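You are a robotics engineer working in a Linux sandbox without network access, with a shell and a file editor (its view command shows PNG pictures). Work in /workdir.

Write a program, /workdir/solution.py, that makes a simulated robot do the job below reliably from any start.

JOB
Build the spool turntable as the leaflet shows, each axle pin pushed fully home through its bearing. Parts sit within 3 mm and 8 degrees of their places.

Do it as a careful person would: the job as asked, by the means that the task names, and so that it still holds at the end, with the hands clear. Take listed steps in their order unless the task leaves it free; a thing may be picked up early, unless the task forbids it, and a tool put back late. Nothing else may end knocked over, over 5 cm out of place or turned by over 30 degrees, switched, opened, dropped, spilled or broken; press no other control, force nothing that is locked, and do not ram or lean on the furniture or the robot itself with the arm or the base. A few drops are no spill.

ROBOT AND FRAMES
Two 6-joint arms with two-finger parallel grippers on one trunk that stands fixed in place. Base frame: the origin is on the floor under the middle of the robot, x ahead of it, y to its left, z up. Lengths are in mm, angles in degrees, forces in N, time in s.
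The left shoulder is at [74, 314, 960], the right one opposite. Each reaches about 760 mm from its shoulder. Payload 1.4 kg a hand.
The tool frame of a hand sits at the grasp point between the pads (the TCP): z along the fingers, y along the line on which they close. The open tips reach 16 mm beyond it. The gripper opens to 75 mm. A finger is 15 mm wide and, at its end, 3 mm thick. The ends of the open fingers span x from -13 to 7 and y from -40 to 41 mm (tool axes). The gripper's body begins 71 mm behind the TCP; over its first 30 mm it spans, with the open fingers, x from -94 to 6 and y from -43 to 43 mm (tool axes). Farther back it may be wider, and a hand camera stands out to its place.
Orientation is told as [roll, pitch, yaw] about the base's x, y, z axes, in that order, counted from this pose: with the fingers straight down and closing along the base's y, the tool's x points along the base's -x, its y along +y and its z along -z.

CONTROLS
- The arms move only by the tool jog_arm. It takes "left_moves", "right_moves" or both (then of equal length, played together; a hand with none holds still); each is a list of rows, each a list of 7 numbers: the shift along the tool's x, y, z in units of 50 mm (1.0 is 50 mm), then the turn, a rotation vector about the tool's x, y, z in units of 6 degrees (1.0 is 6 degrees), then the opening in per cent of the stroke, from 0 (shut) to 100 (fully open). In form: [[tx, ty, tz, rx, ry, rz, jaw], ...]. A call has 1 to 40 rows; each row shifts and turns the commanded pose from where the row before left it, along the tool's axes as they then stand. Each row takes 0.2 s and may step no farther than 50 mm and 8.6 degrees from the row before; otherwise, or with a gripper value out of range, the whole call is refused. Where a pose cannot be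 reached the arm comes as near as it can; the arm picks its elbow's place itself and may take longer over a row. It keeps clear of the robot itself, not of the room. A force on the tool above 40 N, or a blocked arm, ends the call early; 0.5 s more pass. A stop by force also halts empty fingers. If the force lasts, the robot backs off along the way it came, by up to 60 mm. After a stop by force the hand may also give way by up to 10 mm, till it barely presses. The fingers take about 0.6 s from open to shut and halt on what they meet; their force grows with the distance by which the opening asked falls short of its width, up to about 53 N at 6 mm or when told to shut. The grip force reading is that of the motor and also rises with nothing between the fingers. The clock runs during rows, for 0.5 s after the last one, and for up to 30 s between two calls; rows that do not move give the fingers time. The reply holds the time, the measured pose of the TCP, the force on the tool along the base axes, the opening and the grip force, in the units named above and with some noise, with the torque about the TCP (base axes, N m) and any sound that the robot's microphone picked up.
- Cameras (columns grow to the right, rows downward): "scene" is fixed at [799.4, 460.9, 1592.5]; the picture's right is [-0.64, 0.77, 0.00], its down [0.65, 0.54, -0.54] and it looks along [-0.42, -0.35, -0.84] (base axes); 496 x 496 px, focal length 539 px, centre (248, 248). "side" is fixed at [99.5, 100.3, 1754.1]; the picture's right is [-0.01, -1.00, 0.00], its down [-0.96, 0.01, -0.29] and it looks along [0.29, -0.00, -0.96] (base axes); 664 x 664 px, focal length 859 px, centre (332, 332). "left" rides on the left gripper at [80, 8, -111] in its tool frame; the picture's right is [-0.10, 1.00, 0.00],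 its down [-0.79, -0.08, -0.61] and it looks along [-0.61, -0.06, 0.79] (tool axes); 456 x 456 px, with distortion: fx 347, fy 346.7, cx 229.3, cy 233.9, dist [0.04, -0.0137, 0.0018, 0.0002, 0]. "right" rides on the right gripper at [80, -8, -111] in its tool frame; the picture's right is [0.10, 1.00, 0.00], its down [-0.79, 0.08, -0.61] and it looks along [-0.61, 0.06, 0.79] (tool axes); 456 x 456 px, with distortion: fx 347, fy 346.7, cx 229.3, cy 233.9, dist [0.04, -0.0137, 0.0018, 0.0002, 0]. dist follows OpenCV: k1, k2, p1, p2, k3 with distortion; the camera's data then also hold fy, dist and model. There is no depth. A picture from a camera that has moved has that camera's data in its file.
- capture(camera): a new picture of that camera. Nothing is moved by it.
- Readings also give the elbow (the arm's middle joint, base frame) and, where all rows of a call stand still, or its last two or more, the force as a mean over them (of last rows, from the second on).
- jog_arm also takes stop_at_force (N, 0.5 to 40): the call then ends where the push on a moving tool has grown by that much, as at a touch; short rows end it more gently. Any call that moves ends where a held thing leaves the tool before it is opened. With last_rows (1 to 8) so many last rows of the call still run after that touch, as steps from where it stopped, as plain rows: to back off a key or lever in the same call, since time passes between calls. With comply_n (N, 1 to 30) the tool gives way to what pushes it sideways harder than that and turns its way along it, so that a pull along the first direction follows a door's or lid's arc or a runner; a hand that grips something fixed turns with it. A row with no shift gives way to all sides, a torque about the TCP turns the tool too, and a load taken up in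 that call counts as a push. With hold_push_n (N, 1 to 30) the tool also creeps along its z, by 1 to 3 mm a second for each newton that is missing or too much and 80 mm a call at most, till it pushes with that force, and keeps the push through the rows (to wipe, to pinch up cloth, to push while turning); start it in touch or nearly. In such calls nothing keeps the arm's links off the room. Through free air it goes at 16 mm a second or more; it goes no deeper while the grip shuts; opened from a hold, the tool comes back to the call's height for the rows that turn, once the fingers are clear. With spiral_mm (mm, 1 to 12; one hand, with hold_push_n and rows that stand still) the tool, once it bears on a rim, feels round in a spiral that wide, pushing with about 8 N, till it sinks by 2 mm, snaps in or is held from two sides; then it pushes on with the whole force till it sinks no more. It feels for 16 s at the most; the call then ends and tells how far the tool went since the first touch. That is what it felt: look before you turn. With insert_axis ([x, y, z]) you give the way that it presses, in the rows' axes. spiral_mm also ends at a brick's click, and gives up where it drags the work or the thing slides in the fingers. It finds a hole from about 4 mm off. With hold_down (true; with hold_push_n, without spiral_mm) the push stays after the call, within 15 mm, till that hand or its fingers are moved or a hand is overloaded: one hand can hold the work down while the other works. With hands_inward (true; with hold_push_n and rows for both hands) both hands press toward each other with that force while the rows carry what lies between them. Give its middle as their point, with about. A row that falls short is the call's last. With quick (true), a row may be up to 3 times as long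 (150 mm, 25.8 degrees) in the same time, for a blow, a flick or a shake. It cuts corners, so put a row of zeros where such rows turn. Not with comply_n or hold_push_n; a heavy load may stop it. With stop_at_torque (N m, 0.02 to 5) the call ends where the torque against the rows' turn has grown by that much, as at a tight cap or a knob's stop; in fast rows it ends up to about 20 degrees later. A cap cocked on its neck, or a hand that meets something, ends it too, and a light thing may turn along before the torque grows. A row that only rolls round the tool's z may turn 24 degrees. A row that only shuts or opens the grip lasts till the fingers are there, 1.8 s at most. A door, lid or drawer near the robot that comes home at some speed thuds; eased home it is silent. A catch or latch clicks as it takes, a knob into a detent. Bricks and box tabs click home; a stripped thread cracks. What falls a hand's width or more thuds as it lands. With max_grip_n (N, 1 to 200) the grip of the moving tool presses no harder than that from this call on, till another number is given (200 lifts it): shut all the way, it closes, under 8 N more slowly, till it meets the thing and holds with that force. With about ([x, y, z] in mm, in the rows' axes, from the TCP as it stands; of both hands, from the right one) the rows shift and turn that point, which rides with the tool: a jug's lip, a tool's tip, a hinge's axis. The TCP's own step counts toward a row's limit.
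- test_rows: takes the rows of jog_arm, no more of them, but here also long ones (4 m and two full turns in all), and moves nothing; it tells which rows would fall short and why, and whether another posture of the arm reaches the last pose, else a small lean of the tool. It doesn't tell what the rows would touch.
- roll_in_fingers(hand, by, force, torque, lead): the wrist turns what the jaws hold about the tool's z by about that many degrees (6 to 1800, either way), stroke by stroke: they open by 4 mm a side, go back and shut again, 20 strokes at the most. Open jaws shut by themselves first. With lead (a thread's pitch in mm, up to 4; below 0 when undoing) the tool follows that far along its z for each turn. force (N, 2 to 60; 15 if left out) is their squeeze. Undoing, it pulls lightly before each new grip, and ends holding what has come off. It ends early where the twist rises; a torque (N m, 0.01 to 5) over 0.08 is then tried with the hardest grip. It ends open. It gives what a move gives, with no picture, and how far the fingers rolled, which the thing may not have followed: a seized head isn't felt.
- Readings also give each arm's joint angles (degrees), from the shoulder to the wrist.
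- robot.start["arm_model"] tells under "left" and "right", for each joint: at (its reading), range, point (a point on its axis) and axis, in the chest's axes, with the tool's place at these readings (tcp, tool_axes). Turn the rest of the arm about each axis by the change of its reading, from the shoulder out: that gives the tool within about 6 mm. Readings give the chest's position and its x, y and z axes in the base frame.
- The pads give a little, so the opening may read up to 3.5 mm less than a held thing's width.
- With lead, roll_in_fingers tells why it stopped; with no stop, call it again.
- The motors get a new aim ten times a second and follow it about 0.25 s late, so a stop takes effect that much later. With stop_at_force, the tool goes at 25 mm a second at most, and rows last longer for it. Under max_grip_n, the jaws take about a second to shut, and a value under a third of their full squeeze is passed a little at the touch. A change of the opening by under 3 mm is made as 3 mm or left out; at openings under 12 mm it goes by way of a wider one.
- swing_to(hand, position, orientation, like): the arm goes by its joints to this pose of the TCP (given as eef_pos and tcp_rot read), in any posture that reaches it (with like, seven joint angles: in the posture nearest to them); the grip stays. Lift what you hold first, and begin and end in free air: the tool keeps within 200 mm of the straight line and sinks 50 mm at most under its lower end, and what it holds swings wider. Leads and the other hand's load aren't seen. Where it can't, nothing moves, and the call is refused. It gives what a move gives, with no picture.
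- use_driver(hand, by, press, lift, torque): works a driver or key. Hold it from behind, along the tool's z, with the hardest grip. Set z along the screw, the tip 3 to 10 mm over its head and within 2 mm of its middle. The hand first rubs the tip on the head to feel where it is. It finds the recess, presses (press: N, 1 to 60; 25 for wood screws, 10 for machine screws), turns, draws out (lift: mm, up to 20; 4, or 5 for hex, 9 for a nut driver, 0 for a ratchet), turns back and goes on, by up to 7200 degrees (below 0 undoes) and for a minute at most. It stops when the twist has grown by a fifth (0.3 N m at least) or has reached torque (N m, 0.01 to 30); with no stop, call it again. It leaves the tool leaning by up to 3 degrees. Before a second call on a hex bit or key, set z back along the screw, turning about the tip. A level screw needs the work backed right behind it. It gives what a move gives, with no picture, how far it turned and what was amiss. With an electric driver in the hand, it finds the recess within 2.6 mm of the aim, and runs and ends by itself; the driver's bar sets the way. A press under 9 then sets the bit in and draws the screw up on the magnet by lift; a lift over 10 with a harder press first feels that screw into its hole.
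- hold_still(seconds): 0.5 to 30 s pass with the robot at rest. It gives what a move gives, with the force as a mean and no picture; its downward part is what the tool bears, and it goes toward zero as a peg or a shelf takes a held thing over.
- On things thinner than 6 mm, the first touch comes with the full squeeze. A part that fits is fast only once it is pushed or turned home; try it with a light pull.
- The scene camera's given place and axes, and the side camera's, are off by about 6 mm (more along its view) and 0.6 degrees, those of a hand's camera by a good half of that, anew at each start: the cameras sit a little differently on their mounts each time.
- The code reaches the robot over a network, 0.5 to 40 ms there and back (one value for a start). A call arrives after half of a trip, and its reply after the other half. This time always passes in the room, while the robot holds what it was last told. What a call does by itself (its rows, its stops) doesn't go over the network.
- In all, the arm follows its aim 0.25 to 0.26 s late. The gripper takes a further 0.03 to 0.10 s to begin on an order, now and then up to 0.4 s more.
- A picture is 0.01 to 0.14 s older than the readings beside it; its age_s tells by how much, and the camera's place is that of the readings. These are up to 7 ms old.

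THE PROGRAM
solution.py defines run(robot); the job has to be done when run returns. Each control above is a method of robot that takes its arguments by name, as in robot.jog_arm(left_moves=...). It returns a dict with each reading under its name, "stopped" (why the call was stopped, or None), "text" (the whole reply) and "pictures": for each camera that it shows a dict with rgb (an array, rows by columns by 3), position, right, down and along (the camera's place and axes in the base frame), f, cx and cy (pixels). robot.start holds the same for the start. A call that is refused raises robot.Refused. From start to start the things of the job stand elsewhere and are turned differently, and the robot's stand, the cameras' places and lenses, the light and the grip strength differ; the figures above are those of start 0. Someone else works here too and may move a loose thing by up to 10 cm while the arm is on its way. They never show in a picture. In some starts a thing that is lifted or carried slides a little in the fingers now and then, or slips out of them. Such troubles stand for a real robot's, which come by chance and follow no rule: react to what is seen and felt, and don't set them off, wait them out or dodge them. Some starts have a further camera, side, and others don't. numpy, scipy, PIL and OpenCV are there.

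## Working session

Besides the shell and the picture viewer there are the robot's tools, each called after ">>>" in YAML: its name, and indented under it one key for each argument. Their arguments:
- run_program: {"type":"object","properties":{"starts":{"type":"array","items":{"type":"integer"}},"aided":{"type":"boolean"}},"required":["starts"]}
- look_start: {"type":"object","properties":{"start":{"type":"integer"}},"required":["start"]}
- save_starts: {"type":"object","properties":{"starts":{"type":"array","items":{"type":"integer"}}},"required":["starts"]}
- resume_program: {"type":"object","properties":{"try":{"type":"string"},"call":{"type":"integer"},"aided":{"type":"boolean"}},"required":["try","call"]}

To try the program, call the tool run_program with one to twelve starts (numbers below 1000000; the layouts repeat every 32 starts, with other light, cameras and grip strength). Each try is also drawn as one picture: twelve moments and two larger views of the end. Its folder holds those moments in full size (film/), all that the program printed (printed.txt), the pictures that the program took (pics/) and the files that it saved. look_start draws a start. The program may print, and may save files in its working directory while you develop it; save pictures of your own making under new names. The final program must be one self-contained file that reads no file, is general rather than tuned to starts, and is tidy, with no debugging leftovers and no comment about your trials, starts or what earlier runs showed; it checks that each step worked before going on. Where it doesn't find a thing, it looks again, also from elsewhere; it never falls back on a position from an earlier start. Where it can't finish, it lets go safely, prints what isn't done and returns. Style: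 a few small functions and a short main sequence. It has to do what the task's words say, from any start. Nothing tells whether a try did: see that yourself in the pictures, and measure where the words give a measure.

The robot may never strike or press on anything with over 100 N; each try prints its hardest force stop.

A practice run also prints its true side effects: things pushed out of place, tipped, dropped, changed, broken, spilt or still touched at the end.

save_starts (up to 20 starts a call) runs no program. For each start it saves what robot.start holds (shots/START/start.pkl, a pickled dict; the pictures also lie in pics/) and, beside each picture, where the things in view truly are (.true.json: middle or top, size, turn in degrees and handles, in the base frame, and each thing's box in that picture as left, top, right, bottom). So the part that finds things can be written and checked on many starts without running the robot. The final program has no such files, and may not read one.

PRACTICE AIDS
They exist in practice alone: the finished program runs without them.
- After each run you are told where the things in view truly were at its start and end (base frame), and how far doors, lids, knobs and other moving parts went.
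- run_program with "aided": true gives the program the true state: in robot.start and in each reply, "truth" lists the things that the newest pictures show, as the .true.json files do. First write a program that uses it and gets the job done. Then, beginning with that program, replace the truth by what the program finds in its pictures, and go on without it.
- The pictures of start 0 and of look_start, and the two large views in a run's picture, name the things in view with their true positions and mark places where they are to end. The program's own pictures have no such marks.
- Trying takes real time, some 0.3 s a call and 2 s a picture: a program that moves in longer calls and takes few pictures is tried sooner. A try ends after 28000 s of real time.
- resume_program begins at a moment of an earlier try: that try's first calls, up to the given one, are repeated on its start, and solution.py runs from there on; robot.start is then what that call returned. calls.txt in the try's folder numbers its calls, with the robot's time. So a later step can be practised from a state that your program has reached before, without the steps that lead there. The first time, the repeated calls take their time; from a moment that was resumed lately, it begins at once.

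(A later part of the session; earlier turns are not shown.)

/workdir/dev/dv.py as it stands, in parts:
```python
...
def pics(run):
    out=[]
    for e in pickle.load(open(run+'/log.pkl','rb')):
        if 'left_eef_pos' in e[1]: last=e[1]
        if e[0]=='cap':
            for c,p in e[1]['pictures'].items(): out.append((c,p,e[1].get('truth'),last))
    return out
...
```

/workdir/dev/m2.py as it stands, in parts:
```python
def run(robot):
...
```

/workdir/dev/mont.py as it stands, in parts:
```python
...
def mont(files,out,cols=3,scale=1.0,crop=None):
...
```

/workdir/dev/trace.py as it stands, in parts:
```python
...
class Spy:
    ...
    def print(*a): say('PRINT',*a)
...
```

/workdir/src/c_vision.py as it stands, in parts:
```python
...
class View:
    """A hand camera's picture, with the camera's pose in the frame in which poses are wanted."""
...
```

```bash
cd /workdir; cat src/f_steps.py src/g_main.py; cat dev/trace.py dev/drop.py dev/m1.py dev/m2.py
```

```text
# ---------------------------------------------------------------- the base

def facing_site(arm, shape, site=np.eye(4)):
    """A site of a large part, turned so that its x points away from the arm's shoulder."""
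    pose = arm.known[shape] @ site
    return site @ at(yaw=arm.facing(pose[:3, 3]) - direction(pose[:3, 0]))


def find_parts(left, right):
    """Looks for the large parts whose places are not known."""
    unlinked = BASE not in right.known
    if PLATTER in right.missing:
        left.park()
        right.survey(PLATTER, *[BASE] * unlinked)
    if left.missing - {PLATTER}:
        right.park()
        left.survey(BASE, STAND, BOARD)
    if unlinked:
        right.link(left)


def work_spot(left, right):
    """A place for the base, near its own, that is free of the other parts and suits both arms."""
    base = left.known[BASE][:3, 3]
    left.adopt(right, PLATTER)
    others = np.vstack([apply(left.known[shape], shape.points) for shape in (STAND, BOARD, PLATTER)])
    front = max(min(others[:, 0].min(), base[0] - BASE.radius) + BASE.radius / 2, TRUNK_FRONT + 195)

    def cost(spot):
        room = norm(others[:, :2] - spot[:2], axis=1).min()
        far_left = norm(spot[:2] - left.pivots[0, :2])
        far_right = norm(apply(right.bridge, spot)[:2] - right.pivots[0, :2])
        return (0.2 * norm(spot - base) + 10 * max(0, 105 - room) + 5 * max(0, front - spot[0])
                + max(0, far_left - 470) + max(0, far_right - 520) + max(0, 400 - far_left))

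    return min((base + (x, y, 0) for x, y in product(range(-160, 161, 10), repeat=2)), key=cost)


def shift_base(arm, shift, turn):
    """Lifts the base a little by its cone, and sets it down shifted and turned."""
    site = facing_site(arm, BASE) @ at(yaw=-turn / 2)
    grips = [pinch(-4, 23, lean, aside) for lean in LEANS[:5] for aside in (0, -15, 15)]
    ends = arm.known[BASE] @ site, at(*shift) @ arm.known[BASE] @ at(yaw=turn) @ site
    arm.approach(BASE, site, [arm.choose(grips, lambda grip: [end @ grip for end in ends])], 34, (2, 2, 2, 2, 2, 5))
    arm.grip(0, 25)
    arm.check_grip(4, 20)
    start, in_hand = arm.known[BASE], inv(arm.pose) @ arm.known[BASE]
    way = [at(*np.multiply(shift, share)) @ start @ at(0, 0, height, turn * share) @ inv(in_hand)
           for share, height in ((0, 14), (0.33, 14), (0.67, 14), (1, 14), (1, 1))]
    try:
        arm.move(*way, pace=14)
    finally:
        arm.known[BASE] = arm.pose @ in_hand
        arm.grip(34)
    arm.rise()
    arm.locate(BASE)


def fork_turn(left, seat):
    """The turn of the base that makes the fork with this seat face the left shoulder."""
    base = left.known[BASE]
    return wrap(left.facing(base[:3, 3]) + 180 - direction(base[:3, :3] @ seat.pose[:3, 3]))


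def next_seat(left, seats):
    return min((seat for seat in seats if not seat.filled), key=lambda seat: abs(fork_turn(left, seat)))


def set_base(left, right, seat=None):
    """Sets the base where both hands can work on it, with one of its forks, or this seat's, toward the left arm."""
    for _ in range(3):
        base, spot = left.known[BASE][:3, 3], work_spot(left, right)
        turn = fork_turn(left, seat or PIN_SEATS[0]) + left.facing(spot) - left.facing(base)
        turn = wrap(turn, 360 if seat else 120)
        if norm(spot - base) < 25 and abs(turn) < 15:
            return
        near = not left.held and norm(base[:2] - left.pivots[0, :2]) < 590
        arm, other = (left, right) if near or right.held else (right, left)
        other.park()
        right.adopt(left, BASE)
        shift_base(arm, spot - base, np.clip(turn, -130, 130))
        other.adopt(arm, BASE)
        right.park()
    raise Trouble("the base does not stay where it is set down")


# ---------------------------------------------------------------- the small parts

WIDTHS = {WHEEL: 7, PIN: 14, BEARING: 22}
GRIPS = {WHEEL: [pinch(-4, 2, lean, heading) for lean in LEANS for heading in (0, 180)],
         PIN: [pinch(min(-2, lean / 4.5 - 8.7), -0.5, lean) for lean in (30, 35, 39, *range(25, -10, -5))],
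         BEARING: [pinch(-2, -4.5, lean) for lean in LEANS]}


def fetch(left, part):
    """Takes the next part of this kind from its holder."""
    seat = next((seat for seat in STOCK if seat.part is part and seat.filled), None)
    if seat is None:
        raise Trouble(f"no {part.name} is left")
    site, width = facing_site(left, STAND, seat.pose) if part is BEARING else seat.pose, WIDTHS[part]
    left.approach(seat.holder, site, GRIPS[part], width + 18, (1.5, 1.5, 1.5, 1.5, 2.5, 2))
    seat.filled = left.grip(0) > 3
    left.check_grip(width - 4, width + 1.5)
    left.hold(part, left.known[seat.holder] @ site)
    seat.filled = False
    left.rise()


def check_seat(left, seat):
    """Looks from above whether the bearing just let go of sits in its seat."""
    left.rise()
    seat.filled = True
    view, home = left.locate(BASE), left.known[BASE] @ seat.pose
    pose, quality = view.fit(seat.shape, home, (1.5, 1.5, 1.5, 2, 2, 2), (4, 3, 2, 1.5))
    seat.filled = quality > 0.62 and norm((pose - home)[:3, 3]) < 2.5
    if not seat.filled:
        raise Trouble(f"the {seat.part.name} is not in its seat")


def fit_wheel(left, right):
    """Lowers an upright bearing into a fork till the fingers are just over its walls, and lets it go."""
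    set_base(left, right)
    if not left.held:
        fetch(left, WHEEL)
    seat = next_seat(left, WHEEL_SEATS)
    sites = [seat.pose @ hand((0, 0, 0), heading, lean) @ frame(left.focus[:3, :3], 0)
             for lean in LEANS for heading in (0, 180)]
    site = left.choose(sites, lambda site: [left.goal(BASE, site)])
    left.come_over(BASE, raised(site, 22))
    left.steer(BASE, raised(site, 22), (1.7, 0.6, 2.2, 1.5, 3, 1.5), above=6)
    height = 10.5 - apply(site @ inv(left.focus), TIP)[2] + site[2, 3]
    left.move(left.goal(BASE, raised(site, height)), pace=2.5, touching=True)
    left.locate(BASE)
    if norm(left.miss(BASE, raised(site, height))[:3]) > 4:
        raise Trouble("the upright bearing did not go into its fork")
    left.let_go(22)
    check_seat(left, seat)


def pin_gap(left, seat):
    """How far the pin in this seat stands out, as seen in a new picture."""
    view, home = left.locate(BASE), left.known[BASE] @ seat.pose
    fits = [view.fit(seat.shape, home @ twist([-gap, 0, 0, roll, 0, 0]), (2, 0.5, 0.5, 10, 1, 1), (3, 2, 1.5))
            for gap in range(0, 18, 2) for roll in (-22, 0, 22)]
    pose, quality = max(fits, key=lambda fit: fit[1])
    if quality < 0.45 or view.share("yellow", pose, box(*[(-3, 0, 3)] * 3)) < 0.6:
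        seat.filled = False
        raise Trouble("a pin is not to be seen in its fork")
    return -(inv(home) @ pose)[0, 3]


def squeeze_pin(left, seat, allowed):
    """Presses a pin that stands out too far, with one finger on its head and the other behind the fork."""
    grips = [pinch(-4, -2, lean, heading) for lean in LEANS for heading in (90, -90)]
    left.focus = inv(left.choose(grips, lambda grip: [left.known[BASE] @ seat.pose @ grip]))
    left.come_over(BASE, seat.pose @ at(10.5))
    gap = pin_gap(left, seat)
    if gap > allowed:
        left.grip(49 + gap)
        left.steer(BASE, seat.pose @ at(10.5 - gap / 2), (2, 1.5, 1.2, 2, 2, 2))
        for force in (6, 200, 6):    # a sudden squeeze or release would jolt the base
            left.grip(0, force)
        left.grip(50, 6)
        left.rise()
    return gap > allowed


def fit_pin(left, right):
    """Slides a pin through a fork and its bearing."""
    seat = next_seat(left, PIN_SEATS)
    set_base(left, right, seat)
    if not left.held:
        fetch(left, PIN)
    left.come_over(BASE, seat.pose @ at(-30))
    left.move(left.goal(BASE, seat.pose @ at(-30, 0, 8)), pace=12)
    left.locate(BASE)
    left.steer(BASE, seat.pose @ at(-24), (1.5, 0.9, 0.8, 3, 1.5, 1.5), above=0)
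    outside = left.pose @ left.focus @ at(-4) @ inv(left.focus)
    try:
        for depth in (-12, 1, 2):
            left.move(left.goal(BASE, seat.pose @ at(depth)), pace=2.5, touching=True)
            left.locate(BASE)
            if left.miss(BASE, seat.pose)[0] > -3:
                break
        if left.miss(BASE, seat.pose)[0] < -5:
            raise Trouble("the pin did not go in")
    except Trouble:
        left.move(outside, pace=4, touching=True)
        raise
    left.let_go(26)
    seat.filled = True
    left.rise()


def press_pins(left, right):
    """Goes round the forks till a whole round finds every pin home."""
    while not all(seat.filled for seat in PIN_SEATS):
        fit_pin(left, right)
    set_base(left, right)
    for allowed in (0.6, 0.9, 1.2, 1.5, 1.5):
        if not any([squeeze_pin(left, seat, allowed) for seat in PIN_SEATS]):
            return
    raise Trouble("a pin does not go home")


def line_of_sight(watcher):
    """The direction from a hand's camera to the centre post; along it, places are seen least well."""
    ray = (watcher.known[BASE] @ POST.pose - watcher.pose @ watcher.mount)[:3, 3]
    return ray / norm(ray)


def seated(watcher, error):
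    sight = line_of_sight(watcher)
    return norm(np.cross(error[:3], sight)) < 2.2 and abs(error[:3] @ sight) < 6 and norm(error[3:]) < 4


def lower(arm, watcher, miss, rim):
    """Lowers the held part over something whose top is `rim` above its seat, mending its aim by `miss`."""
    def toward(error, height):
        here, error = arm.pose @ arm.focus, error - (*aside, height, 0, 0, 0)
        return frame(twist(-error)[:3, :3] @ here[:3, :3], here[:3, 3] - error[:3]) @ inv(arm.focus)

    tolerance = np.array([0.7, 0.7, 1.5, 1.2, 1.2, 20])
    for doubt in (0, 0, 1.3, -1.3, 2.6, -2.6):
        aside = doubt * line_of_sight(watcher)[:2]
        for height, pace in ((28, 10), (12, 6), (3, 3)):
            arm.move(toward(miss(), rim + height), pace=pace)
        error = miss()
        for _ in range(3):
            if (abs(error - (*aside, rim + 3, 0, 0, 0)) < 1.4 * tolerance).all():
                break
            arm.nudge(toward(error, rim + 3), arm.focus, tolerance)
            error = miss()
        for _ in range(3):
            arm.move(toward(error, max(-2, min(error[2], rim) - 5)), pace=2, touching=True)
            error = miss()
            if seated(watcher, error):
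                return
    raise Trouble(f"the {arm.held.name} does not go down into its seat")


def offset(part, seat):
    """The shift and the tilt of a round part from its seat."""
    return np.r_[(part - seat)[:3, 3], np.degrees(np.cross(seat[:3, 2], part[:3, 2]))]


def fit_bearing(left, right):
    """Slips the flat bearing over the centre post."""
    def miss():
        left.locate(BASE)
        return offset(left.pose @ left.focus, left.known[BASE] @ POST.pose)

    set_base(left, right)
    if not left.held:
        fetch(left, BEARING)
    sites = [facing_site(left, BASE, POST.pose) @ at(yaw=aside) for aside in (0, -20, 20)]
    left.come_over(BASE, left.choose(sites, lambda site: [left.goal(BASE, site)]))
    lower(left, left, miss, 9)
    left.let_go(36)
    check_seat(left, POST)


# ---------------------------------------------------------------- the platter

def take_platter(left, right):
    left.park()
    site = facing_site(right, PLATTER)
    ends = right.known[PLATTER] @ site, right.known[BASE] @ facing_site(right, BASE, at(z=28))
    grip = right.choose([pinch(-4, 14, lean) for lean in LEANS], lambda grip: [end @ grip for end in ends])
    right.approach(PLATTER, site, [grip], 75, (2, 2, 2, 1.5, 1.5, 8))
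    right.grip(0)
    right.check_grip(44, 52)
    right.hold(PLATTER, right.known[PLATTER] @ site)
    right.rise()


def watch_base(left):
    """Sets the left camera where it sees the base under the platter."""
    site = left.known[BASE] @ facing_site(left, BASE)
    tools = [site @ at(yaw=aside) @ hand((-125, 0, 95), 0, lean) for lean in (40, 35) for aside in (0, -15, -30, -45)]
    left.grip(0, 10)
    left.travel(left.choose(tools, lambda tool: [tool]))
    left.locate(BASE)


def fit_platter(left, right):
    """The right hand sets the platter over the flat bearing, while the left one watches from the side."""
    def miss():
        if right.held:
            left.known[PLATTER] = at(*(right.pose @ right.focus - right.known[PLATTER])[:3, 3]) @ left.known[PLATTER]
            right.known[PLATTER] = right.pose @ right.focus
        view = left.locate(PLATTER)
        view.hide(PLATTER, left.known[PLATTER])
        shaded = (left.known[PLATTER] - left.known[BASE])[2, 3] < 55
        spread = (2, 2, 0.01, 0.01, 0.01, 1) if shaded else (6, 6, 5, 1.5, 1.5, 2)
        left.known[BASE] = view.fit(loaded(BASE), left.known[BASE], spread, WIDE)[0]
        return offset(left.known[PLATTER], left.known[BASE] @ at(z=28))

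    right.adopt(left, BASE)
    if not right.held:
        take_platter(left, right)
    watch_base(left)
    right.adopt(left, BASE)
    right.travel(raised(right.goal(BASE, facing_site(right, BASE, at(z=28))), 45))
    right.known[PLATTER] = right.pose @ right.focus
    left.adopt(right, PLATTER)
    lower(right, left, miss, 7)
    right.let_go(75)
    right.rise()
    if not seated(left, miss()):
        raise Trouble("the platter does not sit on its bearing")


# ---------------------------------------------------------------- the job

STEPS = [*[("an upright bearing", fit_wheel)] * 3, *[("an axle pin", fit_pin)] * 3, ("pressing the pins home", press_pins),
         ("the flat bearing", fit_bearing), ("the platter", fit_platter)]


def attempt(step, left, right):
    """Does a step, and begins it anew with a fresh look where it goes wrong."""
    for _ in range(8):
        try:
            for arm in (left, right):
                if arm.width < 3:
                    arm.held = None
                arm.rise()
            find_parts(left, right)
            step(left, right)
            return True
        except Trouble as trouble:
            print(f"Trying again: {trouble}.")
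    return False


def run(robot):
    left, right = Hand(robot, "left"), Hand(robot, "right")
    for done, (_, step) in enumerate(STEPS):
        if not attempt(step, left, right):
            print("Not done:", ", ".join(name for name, _ in STEPS[done:]))
            break
    left.retire()
    right.retire()
import pickle, time, os
np.set_printoptions(suppress=True,linewidth=200,precision=2)
import sys
QS=[]; LOG=[]; VIEWS=[]; SPY=[]
class Spy:
    def __init__(s,r): s._r=r; s.start=r.start; s.Refused=r.Refused; s.n=0; s.truth=r.start.get('truth'); LOG.append(('start',dict(r.start),None)); SPY.append(s)
    def __getattr__(s,name):
        f=getattr(s._r,name)
        def g(**k):
            rep=f(**k); s.n+=1; LOG.append(('cap' if name=='capture' else name,dict(rep),k))
            if rep.get('truth'): s.truth=rep['truth']
            if rep.get('stopped'): say('   STOPPED',name,rep['stopped'])
            return rep
        return g
_log=open('trace.txt','w')
import builtins
def say(*a): builtins.print(f'[{SPY[0].n}]',*a,file=_log,flush=True)
def thing(tr,n): return [t for t in tr if t['name']==n]
def overlay(view,items,scale=2):
    m=cv2.resize((255*(view.image[:380,:,::-1].clip(0,255)/255.)**.75).astype(np.uint8),None,fx=scale,fy=scale,interpolation=cv2.INTER_CUBIC)
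    for k,(shape,T,q) in enumerate(items):
        i=shape.visible(apply(inv(T),view.pose[:3,3]))
        if not len(i): continue
        px=view.project(T,shape.points[i]); fr=sample(view.free,px[None])[0]
        for u,f in zip((px+.5)*scale-.5,fr):
            if abs(u).max()<5000 and (f>.99 or shape.radius<40): cv2.circle(m,(int(u[0]*16),int(u[1]*16)),7,(255,0,255) if shape.radius>40 else (255,0,0),-1,cv2.LINE_AA,4)
        cv2.putText(m,f'{shape.name} {q:.2f}',(3,m.shape[0]-30-22*k),0,.7,(0,255,0),2)
    cv2.putText(m,f'call {view.n}',(3,m.shape[0]-6),0,.7,(0,255,0),2)
    return m
def flush():
    os.makedirs('ov',exist_ok=True)
    if VIEWS:
        v=VIEWS[-1]; cv2.imwrite(f'ov/{v.n:04d}.jpg',overlay(v,v.items)); v.image=v.hue=v.saturation=v.free=v.dark=None
def save():
    flush()
    pickle.dump(LOG,open('log.pkl','wb')); pickle.dump([(v.n,v.pose,v.tool,v.width,[(s.name,T,q) for s,T,q in v.items]) for v in VIEWS],open('fits.pkl','wb'))
def hook(owner,name,after=None,before=None):
    f=owner[name] if isinstance(owner,dict) else getattr(owner,name)
    def g(*a,**k):
        if before: before(*a,**k)
        try: r=f(*a,**k)
        except Trouble as e:
            if not hasattr(e,'said'): e.said=1; say('TROUBLE in',name,':',e)
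            raise
        if after: after(r,*a,**k)
        return r
    if isinstance(owner,dict): owner[name]=g
    else: setattr(owner,name,g)
def pose6(T): return np.r_[T[:3,3],Rotation.from_matrix(T[:3,:3]).as_euler('xyz',degrees=True)].round(1)
if 'Hand' in globals():
    def _v(r,v,*a): v.items=[]; v.n=SPY[0].n; v.last=None
    hook(View,'__init__',_v)
    def _f(r,v,shape,*a,**k): v.last=(shape,*r); QS.append(r[1])
    hook(View,'fit',_f)
    def _l(r,h): r.tool=h.pose; r.width=h.width; flush(); VIEWS.append(r)
    hook(Hand,'look',_l)
    def _t(r,v,shape,guess,*a,**k): v.items.append((loaded(shape),*r)); say(f'  track {shape.name} q{r[1]:.2f}',pose6(r[0]),'moved',untwist(inv(guess)@r[0]).round(1))
    hook(globals(),'track',_t)
    def _d(r,v,shape,*a):
        say('  discover',shape.name,None if r is None else pose6(r))
        if r is not None: v.items.append((shape,r,v.last[2]))
    hook(globals(),'discover',_d)
    def _h(r,h,v):
        q=QS[0]; v.items.append((h.held,h.pose@h.focus,q)); say(f'  held {h.held.name} q{QS[0]:.2f}/{max(QS):.2f}',pose6(pitched(180)@h.focus),'w',h.width)
    hook(Hand,'check_held',_h,lambda *a: QS.clear())
    hook(Arm,'grip',lambda r,h,w,*a: say(f'  grip {h.side} {w:.0f} -> {r}',h.reply[h.side+'_gripper_force']))
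    hook(Arm,'nudge',lambda r,h,g,p,t: say('  nudged to',untwist(inv(h.pose@p)@g@p).round(1)),lambda h,g,p,t: say('  nudge from',untwist(inv(h.pose@p)@g@p).round(1)))
    hook(Hand,'steer',lambda r,h,s,site,*a,**k: say('  steered',h.miss(s,site).round(1),'lean',round(np.degrees(np.arccos(-h.pose[2,2]))),'j3',round(h.joints[2])))
    hook(Hand,'let_go',None,lambda h,w: say('  letgo',h.held.name,h.reply[h.side+'_wrist_force']))
    def _m(r,h,s,site):
        if h.held and sys._getframe(2).f_code.co_name!='steer': say('  miss',r.round(1))
    hook(Hand,'miss',_m)
    def _o(r,*a): say('  offset',r.round(1),'true',true_offset())
    hook(globals(),'offset',_o)
    hook(globals(),'pin_gap',lambda r,l,s: say(f'  gap {r:.1f} q{max(QS[-27:]):.2f}'))
    def _s(r,l,s): l_=VIEWS[-1]; l_.items.append(l_.last); say(f'  seated q{l_.last[2]:.2f}',untwist(inv(l.known[BASE]@s.pose)@l_.last[1]).round(1))
    hook(globals(),'check_seat',_s)
    for _n in ('shift_base','fetch','squeeze_pin','lower','take_platter','watch_base'):
        if _n in globals(): hook(globals(),_n,None,lambda *a,_n=_n,**k: say('=',_n,[getattr(x,'name',getattr(x,'side',np.round(x,0) if isinstance(x,(float,np.ndarray)) and np.size(x)<4 else '')) for x in a]))
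    def print(*a): say('PRINT',*a)
def true_offset():
    T=SPY[0].truth or []; b=thing(T,'teal turntable base')
    if not b: return None
    b=np.array(b[0]['centre']); c=[np.array(t['centre'])-b-(0,0,26 if 'plat' in t['name'] else 13.5) for t in T if 'platter' in t['name'] or ('skate' in t['name'] and t['tilt']<45)]
    c=[x for x in c if norm(x[:2])<40]
    return max(c,key=lambda x:x[2]) if c else None
def checkpoint(*hands):
    sh={S.name:S for S in (BASE,STAND,BOARD,PLATTER,PIN,WHEEL,BEARING)}
    st=[{k:(({s.name:T for s,T in v.items()} if k=='known' else [s.name for s in v] if k=='missing' else getattr(v,'name',v))) for k,v in h.__dict__.items() if k not in('robot','reply')} for h in hands]
    pickle.dump((st,[s.filled for s in SEATS]),open(f'state_{SPY[0].n}.pkl','wb')); say('CHECKPOINT')
def restore(robot,blob):
    sh={S.name:S for S in (BASE,STAND,BOARD,PLATTER,PIN,WHEEL,BEARING)}; out=[]
    sts,fl=pickle.loads(blob)
    for s,f in zip(SEATS,fl): s.filled=f
    for st in sts:
        h=Hand.__new__(Hand); h.__dict__.update(st); h.known={sh[k]:T for k,T in st['known'].items()}; h.held=sh.get(h.held); h.missing={sh[k] for k in st['missing']}; h.robot=robot; Arm.reply=robot.start; out.append(h)
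    return out
def tr(*names): say('truth',[(t['name'][:6],t['centre'],t['yaw'],t['tilt']) for t in SPY[0].truth or [] if any(n in t['name'] for n in names)])
# dev: lets the held part go in mid-move, as a slip would
DROP={'at':None}
_send=Arm.send
def send(self,aims,**o):
    if DROP['at'] is None or not getattr(self,'held',None) or o or len(aims)<7: return _send(self,aims,**o)
    if DROP.get('skip',0)>0: DROP['skip']-=1; return _send(self,aims,**o)
    k=max(3,int((len(aims)-5)*DROP['at'])); DROP['at']=None
    real=self.robot; jaw=min(100,(self.width+9)/.75)
    class R:
        def jog_arm(s,**kw):
            (key,rows),=kw.items()
            for r in rows[-2:]: r[6]=jaw
            return real.jog_arm(**{key:rows})
    self.robot=R()
    try: _send(self,aims[:k+2][:38])
    finally: self.robot=real
    _send(self,[self.aim]*4); say('INJECTED DROP of',self.held.name,'at',self.pose[:3,3].round())
    raise Trouble('injected drop')
Arm.send=send
_run=run
hook(globals(),'attempt',None,lambda step,l,r: (checkpoint(l,r),say('==',step.__name__,round(l.reply['clock']))))
def run(robot):
    robot=Spy(robot)
    try:
        _run(robot)
        robot.capture(camera='scene'); say('END',LOG[-2][1]['clock'])
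    except Exception:
        import traceback; say('CRASH',traceback.format_exc()); raise
    finally: save()
def run(robot):
    robot=Spy(robot); rng=np.random.default_rng(int(robot.start['left_eef_pos'][0]*10))
    try:
        left,right=Hand(robot,'left'),Hand(robot,'right')
        find_parts(left,right)
        for part,seats in ((WHEEL,WHEEL_SEATS),(PIN,PIN_SEATS[:2])):
            for seat in seats:
                try:
                    find_parts(left,right)
                    fetch(left,part)
                    B=left.known[BASE]
                    goal=left.choose([hand(apply(B@seat.pose,(0,0,70)),left.facing(B[:3,3]),l) for l in LEANS],lambda t:[t])
                    DROP['at']=rng.uniform(.15,1); left.travel(goal)
                except Trouble as e: say('trouble',e)
                left.held=None
        left.grip(75); say('GRID')
        for x,y in [(280,0),(280,150),(280,300),(400,420),(400,280),(400,140),(400,0),(400,-130),(510,20),(510,170),(510,320)]:
            try:
                left.travel(left.choose([hand((x,y,850),left.facing((x,y)),l) for l in (0,10,20,30)],lambda t:[t])); left.look()
            except Trouble as e: say('trouble',e,x,y)
        left.park(); robot.capture(camera='scene'); tr('skate','axle'); checkpoint(left,right); say('END')
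    except Exception:
        import traceback; say('CRASH',traceback.format_exc()); raise
    finally: save()
```

```bash
cd /workdir; cat dev/dv.py dev/sub.py dev/sumry.py dev/show.sh dev/ds.py dev/mont.py; ls runs; ls runs/023_start3236 runs/023_start3236/pics | head -60; cat runs/023_start3236/trace.txt | head -30
```

```text
# offline helpers
import sys,glob,pickle,json,time
sys.path.insert(0,'dev')
for f in sorted(glob.glob('src/[a-f]_*.py')): exec(open(f).read())
from mont import mont
np.set_printoptions(suppress=True,linewidth=200,precision=2)
def toolpose(rep,h): return frame(Rotation.from_euler('xyz',rep[h+'_tcp_rot'],degrees=True).as_matrix(),rep[h+'_eef_pos'])@pitched(180)
def campose(p): return frame(Rotation.from_matrix(np.c_[p['right'],p['down'],p['along']]).as_matrix(),p['position'])
def pics(run):
    out=[]
    for e in pickle.load(open(run+'/log.pkl','rb')):
        if 'left_eef_pos' in e[1]: last=e[1]
        if e[0]=='cap':
            for c,p in e[1]['pictures'].items(): out.append((c,p,e[1].get('truth'),last))
    return out
def overlay(view,items,scale=2,crop=None,outline=False,gamma=0.75,text=None,rgb=None):
    m=(255*((view.image if rgb is None else rgb)[...,::-1].clip(0,255)/255.)**gamma).astype(np.uint8); x0=y0=0
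    if crop is not None: x0,y0,x1,y1=[int(max(0,c)) for c in crop]; m=m[y0:y1,x0:x1]
    m=cv2.resize(m,None,fx=scale,fy=scale,interpolation=cv2.INTER_CUBIC)
    for shape,T in items:
        i=shape.visible(apply(inv(T),view.pose[:3,3]),outline)
        if not len(i): continue
        px=view.project(T,shape.points[i]); fr=sample(view.free,px[None])[0]
        for u,f in zip((px-[x0,y0]+.5)*scale-.5,fr):
            if abs(u).max()<5000 and f>.99: cv2.circle(m,(int(u[0]*16),int(u[1]*16)),8,(255,0,255),-1,cv2.LINE_AA,4)
    if text: cv2.putText(m,text,(3,m.shape[0]-6),0,.5,(0,255,0),1)
    return m
def thing(tr,n): return [t for t in tr if t['name']==n]
NAMES={'base':'teal turntable base','bearing stand':'bearing stand','pin board':'pin board','platter':'orange spool platter'}
def sub(p,*pairs):
    s=open(p).read()
    for a,b in pairs:
        assert s.count(a)==1,(p,a,s.count(a))
        s=s.replace(a,b)
    open(p,'w').write(s)
def between(p,a,b,new):
    s=open(p).read(); i=s.index(a); j=s.index(b,i) if b else len(s)
    open(p,'w').write(s[:i]+new+s[j:])
# one line per try: troubles, time, end state from the last seen truth
import sys,glob,re,pickle,numpy as np
for d in sorted(glob.glob(f'runs/{sys.argv[1]}_start*'),key=lambda d:int(d.split('start')[1])):
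    t=open(d+'/trace.txt').read().split('\n')
    steps=[l for l in t if '] ==' in l]
    print(d[5:],'steps',len(steps),t[-2][:60] if len(t)>1 else '')
    for l in t:
        if any(k in l for k in ('PRINT','CRASH','STOPPED')):
            n=int(l[1:l.index(']')]); st=[s for s in steps if int(s[1:s.index(']')])<=n][-1]
            print('    ',st.split()[2],l.replace('PRINT Trying again: ','')[:150])
#!/bin/bash
# run from to [filter-out]
awk -v a=$2 -v b=$3 '{n=substr($1,2)+0; if(n>=a&&n<=b)print}' runs/$1/trace.txt | grep -v "${4:-XXXX}" | sed 's/  */ /g; s/\[ /[/g; s/ \]/]/g; s/\. / /g' | cut -c1-150
# builds a data set of tracked views from aided runs
import sys; sys.path.insert(0,'dev')
exec(open('dev/dv.py').read())
SH={S.name:S for S in (BASE,STAND,BOARD,PLATTER,PIN,WHEEL,BEARING)}
def flags(truth,shape,T):
    t=thing(truth,NAMES[shape.name])
    if not t: return None
    t=t[0]; yaw=t['yaw']-(150 if shape is BASE else 0)
    if shape is BASE: yaw+=120*round(wrap(direction(T[:3,0])-yaw)/120)
    P=at(t['centre'][0],t['centre'][1],730,yaw)
    small=[np.array(x['centre']) for x in truth if 'skate' in x['name'] or 'axle' in x['name']]
    return [bool(s.holder is shape and any(norm(c-apply(P@s.pose,(10.5,0,0) if s.part is PIN else (0,0,0)))<6 for c in small)) for s in SEATS]
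def build(run):
    L=pickle.load(open(run+'/log.pkl','rb')); F=pickle.load(open(run+'/fits.pkl','rb'))
    st=pickle.load(open(sorted(glob.glob(run+'/state_*.pkl'),key=lambda f:int(f.split('_')[-1][:-4]))[-1],'rb'))[0]
    out=[]; MM={}
    for n,vp,tool,w,items in F:
        side,p=list(L[n][1]['pictures'].items())[0]
        mount=st[side=='right']['mount']
        if mount is None: mount=MM.setdefault(side,None); mount=MM[side]=camera_mount(p,tool,w) if mount is None else mount
        held=[(a,T) for a,T,q in items[:1] if a in('pin','upright bearing','flat bearing')]
        big=[(a,T,q) for a,T,q in items if a in NAMES]
        out.append(dict(run=run,n=n,side=side,pic=p,tool=tool,mount=mount,w=w,held=held,big=[(a,T,q,flags(L[n][1]['truth'],SH[a],T)) for a,T,q in big],truth=L[n][1]['truth']))
    return out
def mkview(d):
    v=View(d['pic'],d['tool']@d['mount']); v.free[365:]=0; v.hide(finger_shape(round(d['w'])),d['tool'])
    for a,T in d['held']: v.hide(SH[a],T)
    return v
def setflags(f):
    for s,x in zip(SEATS,f): s.filled=x
if __name__=='__main__':
    for run in glob.glob(f'runs/{sys.argv[1]}_start*'): pickle.dump(build(run),open(f'/tmp/ds_{run[5:]}.pkl','wb'))
import sys,cv2,numpy as np
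def mont(files,out,cols=3,scale=1.0,crop=None):
    ims=[]
    for f in files:
        m=cv2.imread(f) if isinstance(f,str) else f
        if crop: m=m[crop[1]:crop[3],crop[0]:crop[2]]
        m=cv2.resize(m,None,fx=scale,fy=scale,interpolation=cv2.INTER_CUBIC)
        if isinstance(f,str): cv2.putText(m,f.split('/')[-1][:-4],(3,14),0,0.5,(255,0,255),1)
        ims.append(m)
    h=max(m.shape[0] for m in ims);w=max(m.shape[1] for m in ims)
    rows=(len(ims)+cols-1)//cols
    W=np.zeros((h*rows,w*cols,3),np.uint8)
    for i,m in enumerate(ims): W[h*(i//cols):h*(i//cols)+m.shape[0],w*(i%cols):w*(i%cols)+m.shape[1]]=m
    cv2.imwrite(out,W)
if __name__=='__main__':
    mont(sys.argv[4:],sys.argv[1],int(sys.argv[2]),float(sys.argv[3]))
002_start1
004_start0
005_start0
006_start0
006_start1
007_start0
007_start1
008_start18
009_start0
009_start5
010_start3
011_start15
011_start19
011_start2
011_start21
011_start22
011_start26
011_start28
011_start4
012_start0
013_start0
014_start0
014_start4
015_start4
016_start21
016_start4
017_start0
017_start4
018_start1
018_start2
018_start3
018_start4
018_start6
018_start7
019_start10027
019_start1005
019_start2021
019_start3018
019_start4012
019_start5001
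019_start6015
019_start7028
019_start8010
019_start9035
020_start3208
020_start3214
020_start3215
020_start3216
020_start3217
020_start3218
020_start3219
020_start3221
020_start3222
020_start3223
020_start3224
020_start3225
021_start3200
021_start3203
021_start3219
021_start3226
021_start3228
021_start3230
022_start19
023_start3219
023_start3223
023_start3226
023_start3230
023_start3233
023_start3236
runs/023_start3236:
calls.txt
film
film.png
fits.pkl
log.pkl
ov
pics
printed.txt
solution.py
trace.txt

runs/023_start3236/pics:
000_left.json
000_left.png
000_right.json
000_right.png
000_scene.json
000_scene.png
000_side.json
000_side.png
004_right.json
004_right.png
006_right.json
006_right.png
009_right.json
009_right.png
011_right.json
011_right.png
014_right.json
014_right.png
016_right.json
016_right.png
019_right.json
019_right.png
021_right.json
021_right.png
024_right.json
024_right.png
026_right.json
026_right.png
[3]   discover platter None
[3]   discover base [493.8 -52.8 732.9  -0.6  -0.4  56.5]
[5]   discover platter None
[7]   discover platter None
[9]   discover platter None
[11]   discover platter None
[13]   discover platter None
[15]   discover platter None
[17]   discover platter None
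[19]   discover platter None
[21]   discover platter None
[21] CRASH Traceback (most recent call last):
  File "solution.py", line 1218, in run
    find_parts(left,right)
    ~~~~~~~~~~^^^^^^^^^^^^
  File "solution.py", line 767, in find_parts
    right.survey(PLATTER, *[BASE] * unlinked)
    ~~~~~~~~~~~~^^^^^^^^^^^^^^^^^^^^^^^^^^^^^
  File "solution.py", line 644, in survey
    raise Trouble(f"the {wanted[0].name} is not to be seen")
<run_path>.Trouble: the platter is not to be seen
```

```bash
cd /workdir; cat runs/023_start3223/trace.txt | cut -c1-220 | tail -60; grep -n -B8 -A8 STOPPED runs/023_start3226/trace.txt | cut -c1-200; grep -n -B8 -A8 STOPPED runs/023_start3219/trace.txt | cut -c1-200
```

```text
[3]   discover platter None
[3]   discover base None
[5]   discover platter None
[5]   discover base [394.5 102.2 724.2  -1.    2.    8.7]
[7]   discover platter [ 394.3 -139.   726.5    0.1   -0.2    1. ]
[10]   discover base [421.1 117.4 736.5   0.2  -3.6  10.1]
[10]   discover bearing stand [460.  346.  732.2   0.2  -0.2 -66.5]
[10]   discover pin board None
[12]   discover pin board None
[14]   discover pin board None
[16]   discover pin board [ 310.7  321.3  722.     2.8    2.4 -107.1]
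[16] = fetch ['left', 'upright bearing']
[17]   grip left 25 -> 25.2 0.2
[19]   track bearing stand q0.75 [457.6 343.2 734.1  -4.2   1.1 -65.8] moved [ 2.3 -2.6  2.2 -4.2  1.1  0.7]
[21]   track bearing stand q0.78 [464.1 343.6 733.3  -0.1   0.3 -65.8] moved [ 0.5 -0.6 -0.8 -0.1  0.3  0. ]
[22]   nudge from [ 1.3 -0.8  1.   0.1 -0.2 -0.1]
[23]   nudged to [-0.   0.   0.5  0.2  0.1 -0.1]
[24]   track bearing stand q0.79 [464.2 343.4 733.2   0.1   0.  -65.9] moved [ 0.  -0.  -0.   0.1  0.  -0.1]
[24]   steered [ 0.1  0.  -0.5 -0.2  0.   0.2] lean 15 j3 104
[25]   grip left 0 -> 6.4 52.6
[28] INJECTED DROP of upright bearing at [451. 138. 822.]
[28] trouble injected drop
[28] = fetch ['left', 'upright bearing']
[29]   grip left 25 -> 24.9 0.0
[31]   track bearing stand q0.81 [465.1 347.6 733.1  -0.2   0.2 -65.8] moved [-3.5  2.6 -0.1 -0.2  0.2  0. ]
[33]   track bearing stand q0.79 [464.8 347.4 732.8   0.1  -0.1 -65.9] moved [-0.2 -0.7 -0.3  0.1 -0.1 -0.1]
[34]   nudge from [-0.2 -0.7 -0.6  0.  -0.1 -0.1]
[34]   nudged to [-0.2 -0.7 -0.6  0.  -0.1 -0.1]
[35]   track bearing stand q0.77 [464.8 346.8 732.8   0.    0.  -66. ] moved [ 0.6 -0.1  0.   0.   0.  -0.1]
[35]   steered [ 0.3  1.3  0.5 -0.   0.1  0.2] lean 15 j3 108
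[36]   grip left 0 -> 6.4 52.9
[39] INJECTED DROP of upright bearing at [386. 183. 820.]
[39] trouble injected drop
[39] = fetch ['left', 'upright bearing']
[40]   grip left 25 -> 24.9 0.0
[42]   track bearing stand q0.79 [465.2 350.8 732.2  -0.3   0.5 -65.9] moved [-3.5  2.  -0.7 -0.3  0.5  0.1]
[44]   track bearing stand q0.75 [465.7 350.  732.4   0.    0.  -66. ] moved [ 0.2 -0.5 -0.4  0.   0.  -0.1]
[45]   nudge from [ 0.8 -0.1 -0.1  0.1 -0.  -0.1]
[45]   nudged to [ 0.8 -0.1 -0.1  0.1 -0.  -0.1]
[46]   track bearing stand q0.77 [465.8 350.1 732.3   0.1   0.1 -65.9] moved [-0.   0.2 -0.1  0.1  0.1  0.1]
[46]   steered [-0.9  0.1  0.1 -0.1  0.1  0.1] lean 15 j3 111
[47]   grip left 0 -> 6.4 52.5
[50] INJECTED DROP of upright bearing at [422. 315. 828.]
[50] trouble injected drop
[50] = fetch ['left', 'pin']
[50] TROUBLE in fetch : the left hand cannot reach its work
[50] trouble the left hand cannot reach its work
[50] = fetch ['left', 'pin']
[50] TROUBLE in fetch : the left hand cannot reach its work
[50] trouble the left hand cannot reach its work
[51]   grip left 75 -> 75.1 0.1
[51] GRID
[75] truth [('skate ', [361.0, 350.0, 741.0], 16.0, 90), ('yellow', [327.0, 367.0, 745.0], -109.0, 90), ('skate ', [403.0, 232.0, 741.0], -10.0, 90), ('yellow', [312.0, 324.0, 745.0], -109.0, 90), ('skate ', [458.0, 180.
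[75] CHECKPOINT
[75] END
28-[33]   grip left 25 -> 24.8 0.1
29-[35]   track bearing stand q0.79 [ 509.1  182.9  730.7   -0.2   -0.  -113.4] moved [-0.4 -3.  -0.7 -0.2 -0.  -0.2]
30-[37]   track bearing stand q0.76 [ 509.3  182.9  730.8    0.1   -0.2 -113.5] moved [ 0.1 -0.2  0.1  0.1 -0.2 -0.1]
31-[38]   nudge from [-1.3  1.6 -2.1  0.2  0.3  0.2]
32-[39]   nudged to [-0.1  0.  -0.3 -0.2 -0.   0. ]
33-[40]   track bearing stand q0.75 [ 509.2  183.   730.6   -0.1    0.1 -113.5] moved [ 0.   0.  -0.2 -0.1  0.1  0. ]
34-[40]   steered [ 0.1  0.   0.4  0.2 -0.  -0.1] lean 15 j3 82
35-[41]   grip left 0 -> 6.3 60.1
36:[43]    STOPPED jog_arm stopped in row 11 (left hand): the held thing left the tool; the commanded pose is now the measured one
37-[43] trouble stopped in row 11 (left hand): the held thing left the tool; the commanded pose is now the measured one
38-[43] = fetch ['left', 'upright bearing']
39-[44]   grip left 25 -> 24.8 0.0
40-[46]   track bearing stand q0.78 [ 507.1  186.   730.    -0.1    0.2 -113.4] moved [-2.  -3.2 -0.6 -0.1  0.2  0. ]
41-[48]   track bearing stand q0.75 [ 506.9  186.   730.4    0.1   -0.1 -113.4] moved [-0.2 -0.4  0.2  0.1 -0.1  0.1]
42-[49]   nudge from [ 2.8  1.7  2.   0.3 -0.5  0.2]
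43-[51]   nudged to [ 0.2 -0.1 -0.1  0.1 -0.1  0.3]
44-[52]   track bearing stand q0.73 [ 506.7  186.2  730.1   -0.    -0.1 -113.4] moved [-0.  -0.2 -0.2 -0.  -0.1 -0.1]
```

```bash
cd /workdir; cat > /tmp/a.py <<'E'
exec(open('dev/dv.py').read())
L=pickle.load(open('runs/023_start3226/log.pkl','rb'))
for n in (41,42,43):
    k=L[n][2]; print(n,L[n][0],[round(r[6],1) for r in list(k.values())[0]],L[n][1]['text'][:300].replace('\n',' | '))
import subprocess
print(subprocess.run("grep -l 'left the tool' runs/*/trace.txt; grep -c 'left the tool' runs/0{18,19,20}*/trace.txt | grep -v ':0'",shell=True,capture_output=True,text=True).stdout)
P=pics('runs/023_start3236')
ims=[]
for c,p,t,r in P[:5]:
    v=View(p,np.eye(4)); m=v.image[...,::-1].astype(np.uint8).copy()
    o=(((v.hue-10)%360<22)&(v.saturation>0.16))
    m2=m.copy(); m2[o]=(255,0,255)
    ims.append(np.vstack([m[:365],m2[:365]]))
mont(ims[:4],'/tmp/m.png',4,0.8)
E
python3 /tmp/a.py
```

```text
Traceback (most recent call last):
  File "/tmp/a.py", line 4, in <module>
    k=L[n][2]; print(n,L[n][0],[round(r[6],1) for r in list(k.values())[0]],L[n][1]['text'][:300].replace('\n',' | '))
                                      ~^^^
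IndexError: string index out of range
```

View /tmp/m.png

```text
The path /tmp/m.png does not exist. Please provide a valid path.
```

```bash
cd /workdir; sed -i 's/    k=L\[n\]\[2\]; print/    k=L[n][2]; L[n][0]!="cap" and print/' /tmp/a.py; python3 /tmp/a.py
```

```text
42 jog_arm [0.0, 0.0, 0.0, 0.0, 0.0, 0.0, 0.0] clock: 81.8 | left_eef_pos: [584.8, 333.0, 765.2] | left_tcp_rot: [0.9, -18.1, 8.1] | left_wrist_force: [-0.6, -0.5, 0.6] | left_mean force: [-1.08, 0.09, 0.03] | left_moment: [0.01, -0.02, 0.01] | left_gripper_width: 6.2 | left_gripper_force: 58.9 | left_joint angles: [-3.2, 61.9, 0.0, 59.5, 40.5, 92.4, 4.6] | left_
43 jog_arm [0.0, 0.0, 0.0, 0.0, 0.0, 0.0, 0.0, 0.0, 0.0, 0.0, 0.0, 0.0] clock: 84.8 | left_eef_pos: [583.3, 333.5, 820.1] | left_tcp_rot: [0.9, -17.6, 8.1] | left_wrist_force: [-0.6, 0.4, -0.5] | left_moment: [0.02, 0.02, 0.03] | left_gripper_width: 6.0 | left_gripper_force: 58.6 | left_joint angles: [-3.3, 58.3, 0.0, 53.7, 50.6, 92.4, 4.6] | left_elbow: [304.0, 314.0, 1099.0] | right_ee
runs/019_start6015/trace.txt
runs/020_start3217/trace.txt
runs/020_start3223/trace.txt
runs/023_start3219/trace.txt
runs/019_start6015/trace.txt:3
runs/020_start3217/trace.txt:3
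runs/020_start3223/trace.txt:2
```

View /tmp/m.png

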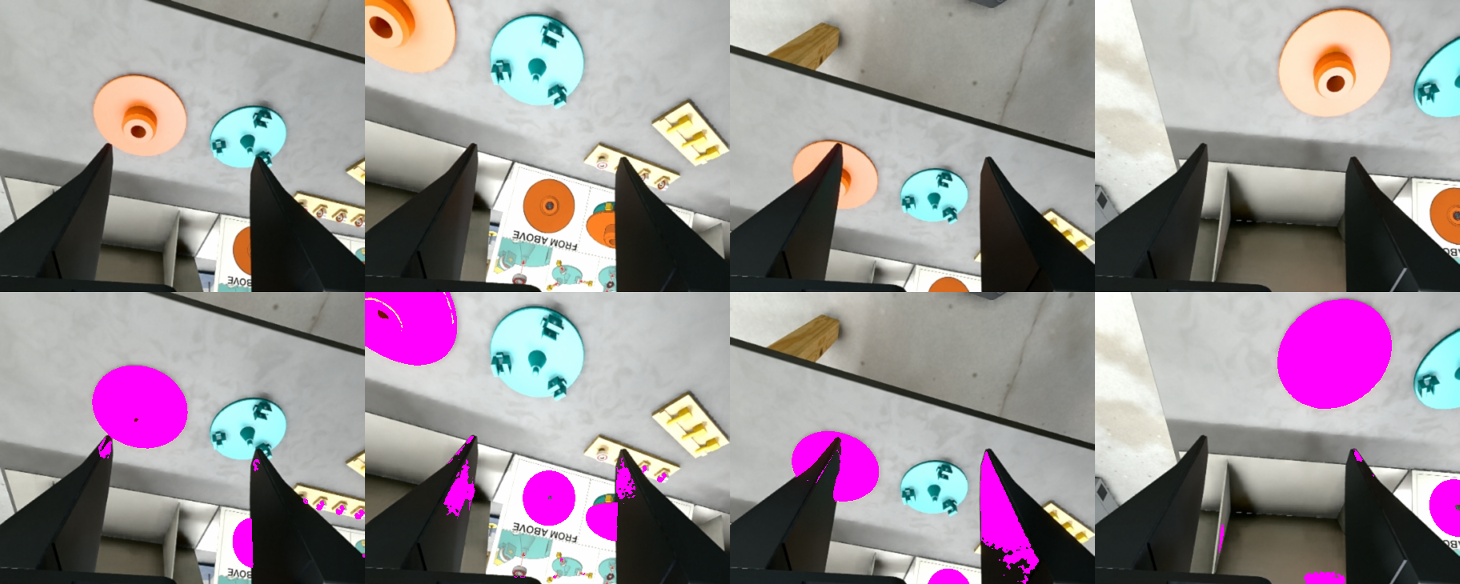

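```bash
cd /workdir; cat > /tmp/a.py <<'E'
exec(open('dev/dv.py').read())
for run in sorted(glob.glob('runs/02[13]_start*')):
    L=pickle.load(open(run+'/log.pkl','rb'))
    T=[e[1]['truth'] for e in L if e[1].get('truth')]
    if not T: print(run,'no truth'); continue
    T=T[-1]
    print(run[5:],[(t['name'][:5],*[round(c) for c in t['centre']],round(t['yaw']),t['tilt']) for t in T if 'skate' in t['name'] or 'axle' in t['name'] or 'base' in t['name']])
print([ (t['name'],t['centre'],t['size']) for t in L[0][1]['truth']])
E
python3 /tmp/a.py; for r in 019_start6015 020_start3217 020_start3223 023_start3219; do grep -B3 -m1 STOPPED runs/$r/trace.txt | cut -c1-140; done
```

```text
021_start3200 [('teal ', 433, 41, 748, 139, 0), ('skate', 415, 314, 741, -11, 90), ('yello', 398, 304, 742, 17, 56), ('skate', 441, 225, 741, -177, 90), ('yello', 384, 243, 745, -76, 90), ('skate', 464, 168, 733, 59, 180), ('yello', 389, 157, 747, -101, 180), ('skate', 444, 75, 738, -104, 0)]
021_start3203 [('teal ', 378, 39, 748, 131, 0), ('skate', 539, 25, 741, -24, 90), ('yello', 333, 55, 742, -115, 90), ('skate', 302, -30, 733, -116, 180), ('yello', 420, 202, 745, 79, 90), ('skate', 468, 167, 733, -92, 0), ('yello', 422, 148, 737, -160, 90), ('skate', 613, 117, 733, -62, 0), ('winde', 940, 10, 755, 90, 0)]
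021_start3219 [('teal ', 344, 65, 748, 122, 0), ('skate', 437, 127, 733, -126, 0), ('yello', 303, 315, 745, -93, 90), ('skate', 143, 82, 49, 45, 180), ('yello', 301, 269, 745, -93, 90), ('skate', 452, 142, 733, 100, 0), ('yello', 298, 223, 745, -93, 90), ('skate', 486, 121, 751, -109, 0)]
021_start3226 [('teal ', 533, 36, 748, -61, 0), ('skate', 588, 336, 750, 11, 90), ('yello', 453, 343, 745, -76, 90), ('skate', 596, 291, 750, -172, 90), ('yello', 464, 299, 745, -76, 90), ('skate', 603, 246, 750, -158, 88), ('yello', 476, 254, 745, -76, 90), ('skate', 610, 202, 751, -81, 0)]
021_start3228 [('teal ', 532, -97, 748, -51, 0), ('skate', 620, 184, 750, 146, 90), ('yello', 462, 159, 745, -88, 90), ('skate', 594, 146, 750, 146, 90), ('yello', 463, 113, 745, -88, 90), ('skate', 570, 109, 750, -159, 74), ('yello', 464, 67, 745, -88, 90), ('skate', 545, 71, 751, -124, 0)]
021_start3230 [('teal ', 497, 52, 748, 167, 0), ('skate', 487, 25, 746, 154, 90), ('yello', 364, 241, 745, -101, 90), ('skate', 490, 227, 747, -141, 85), ('yello', 355, 195, 745, -101, 90), ('skate', 465, 231, 733, -100, 0), ('yello', 622, 70, 737, 64, 77), ('skate', 490, 227, 733, -74, 180), ('winde', 940, 60, 755, 90, 0)]
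023_start3219 [('teal ', 344, 65, 748, 122, 0), ('skate', 433, 121, 741, -31, 90), ('yello', 305, 95, 742, -23, 90), ('skate', 362, 99, 746, -32, 90), ('yello', 301, 269, 745, -93, 90), ('skate', 528, 466, 741, 59, 90), ('yello', 305, 204, 745, -99, 90), ('skate', 486, 121, 751, -110, 0)]
023_start3223 [('teal ', 401, 114, 748, 158, 0), ('skate', 361, 350, 741, 16, 90), ('yello', 327, 367, 745, -109, 90), ('skate', 403, 232, 741, -10, 90), ('yello', 312, 324, 745, -109, 90), ('skate', 458, 180, 741, 165, 90), ('yello', 297, 280, 745, -109, 90), ('skate', 489, 282, 751, -68, 0)]
023_start3226 [('teal ', 533, 36, 748, -61, 0), ('skate', 588, 336, 750, -169, 90), ('yello', 453, 343, 745, -76, 90), ('skate', 595, 291, 806, -103, 89), ('yello', 464, 299, 745, -76, 90), ('skate', 588, 156, 733, -99, 0), ('yello', 476, 254, 745, -76, 90), ('skate', 610, 202, 751, -81, 0)]
023_start3230 [('teal ', 497, 53, 748, 167, 0), ('skate', 477, 37, 738, -148, 0), ('yello', 396, 197, 737, 94, 90), ('skate', 427, 193, 733, -177, 180), ('yello', 355, 195, 745, -101, 90), ('skate', 453, 107, 741, 96, 90), ('yello', 600, 16, 737, 118, 90), ('skate', 503, 229, 741, -73, 90)]
023_start3233 [('teal ', 486, -54, 748, -96, 0), ('skate', 476, 184, 741, -9, 90), ('yello', 447, 100, 740, 163, 101), ('skate', 459, 17, 733, -95, 0), ('yello', 429, 167, 745, -107, 90), ('skate', 546, 77, 738, -113, 30), ('yello', 450, 53, 737, 47, 90), ('skate', 552, 105, 751, -99, 0)]
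023_start3236 [('teal ', 488, -52, 748, 88, 0), ('skate', 613, 248, 750, -149, 90), ('yello', 521, 260, 745, -110, 90), ('skate', 610, 202, 750, -150, 90), ('yello', 505, 217, 745, -110, 90), ('skate', 607, 156, 750, -150, 90), ('yello', 489, 173, 745, -110, 90), ('skate', 605, 112, 751, -93, 0)]
[('teal turntable base', [488.0, -52.0, 748.0], [120.0, 120.0, 37.0]), ('skate bearing', [613.0, 248.0, 750.0], [22.0, 22.0, 7.0]), ('yellow axle pin', [521.0, 260.0, 745.0], [14.0, 14.0, 35.0]), ('skate bearing', [610.0, 202.0, 750.0], [22.0, 22.0, 7.0]), ('yellow axle pin', [505.0, 217.0, 745.0], [14.0, 14.0, 35.0]), ('skate bearing', [607.0, 156.0, 750.0], [22.0, 22.0, 7.0]), ('yellow axle pin', [489.0, 173.0, 745.0], [14.0, 14.0, 35.0]), ('skate bearing', [605.0, 112.0, 751.0], [22.0, 22.0, 7.0]), ('orange spool platter', [495.0, -223.0, 746.0], [140.0, 140.0, 33.0]), ('knurled collar', [450.0, 700.0, 736.0], [28.0, 28.0, 13.0]), ('blue silicone sock', [520.0, 650.0, 744.0], [36.0, 36.0, 29.0]), ('red scrap tray', [560.0, 520.0, 741.0], [100.0, 80.0, 22.0]), ('orange cooling duct', [610.0, 660.0, 748.0], [77.0, 48.0, 35.0]), ('pin board', [505.0, 217.0, 736.0], [140.0, 56.0, 11.0])]
[147]   track base q0.75 [411.4 -13.2 731.9  -0.1  -0.1  18.9] moved [-0.5 -1.3  0.1 -0.1 -0.1 -0.1]
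[147]   steered [-0.6  1.   0.8  0.3  0.1  0.3] lean 15 j3 74
[148]   grip left 0 -> 12.6 22.9
[149]    STOPPED jog_arm stopped in row 12 (left hand): the held thing left the tool; the commanded pose is now the measured one
[135]   track base q0.77 [458.9  76.9 732.6  -0.    0.1  30.5] moved [-0.7 -0.  -0.1 -0.   0.1 -0.1]
[135]   steered [ 1.6 -0.6 -0.7 -0.3 -0.2 -0.3] lean 15 j3 84
[136]   grip left 0 -> 13.7 24.0
[137]    STOPPED jog_arm stopped in row 34 (left hand): the held thing left the tool; the commanded pose is now the measured one
[83]   track bearing stand q0.76 [465.9 348.6 732.4   0.1  -0.1 -66.2] moved [-0.3  0.3 -0.2  0.1 -0.1 -0. ]
[83]   steered [-0.3  0.2  0.4  0.2  0.2  0.1] lean 15 j3 110
[84]   grip left 0 -> 6.4 52.6
[86]    STOPPED jog_arm stopped in row 15 (left hand): the held thing left the tool; the commanded pose is now the measured one
[40]   track bearing stand q0.75 [ 509.2  183.   730.6   -0.1    0.1 -113.5] moved [ 0.   0.  -0.2 -0.1  0.1  0. ]
[40]   steered [ 0.1  0.   0.4  0.2 -0.  -0.1] lean 15 j3 82
[41]   grip left 0 -> 6.3 60.1
[43]    STOPPED jog_arm stopped in row 11 (left hand): the held thing left the tool; the commanded pose is now the measured one
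```

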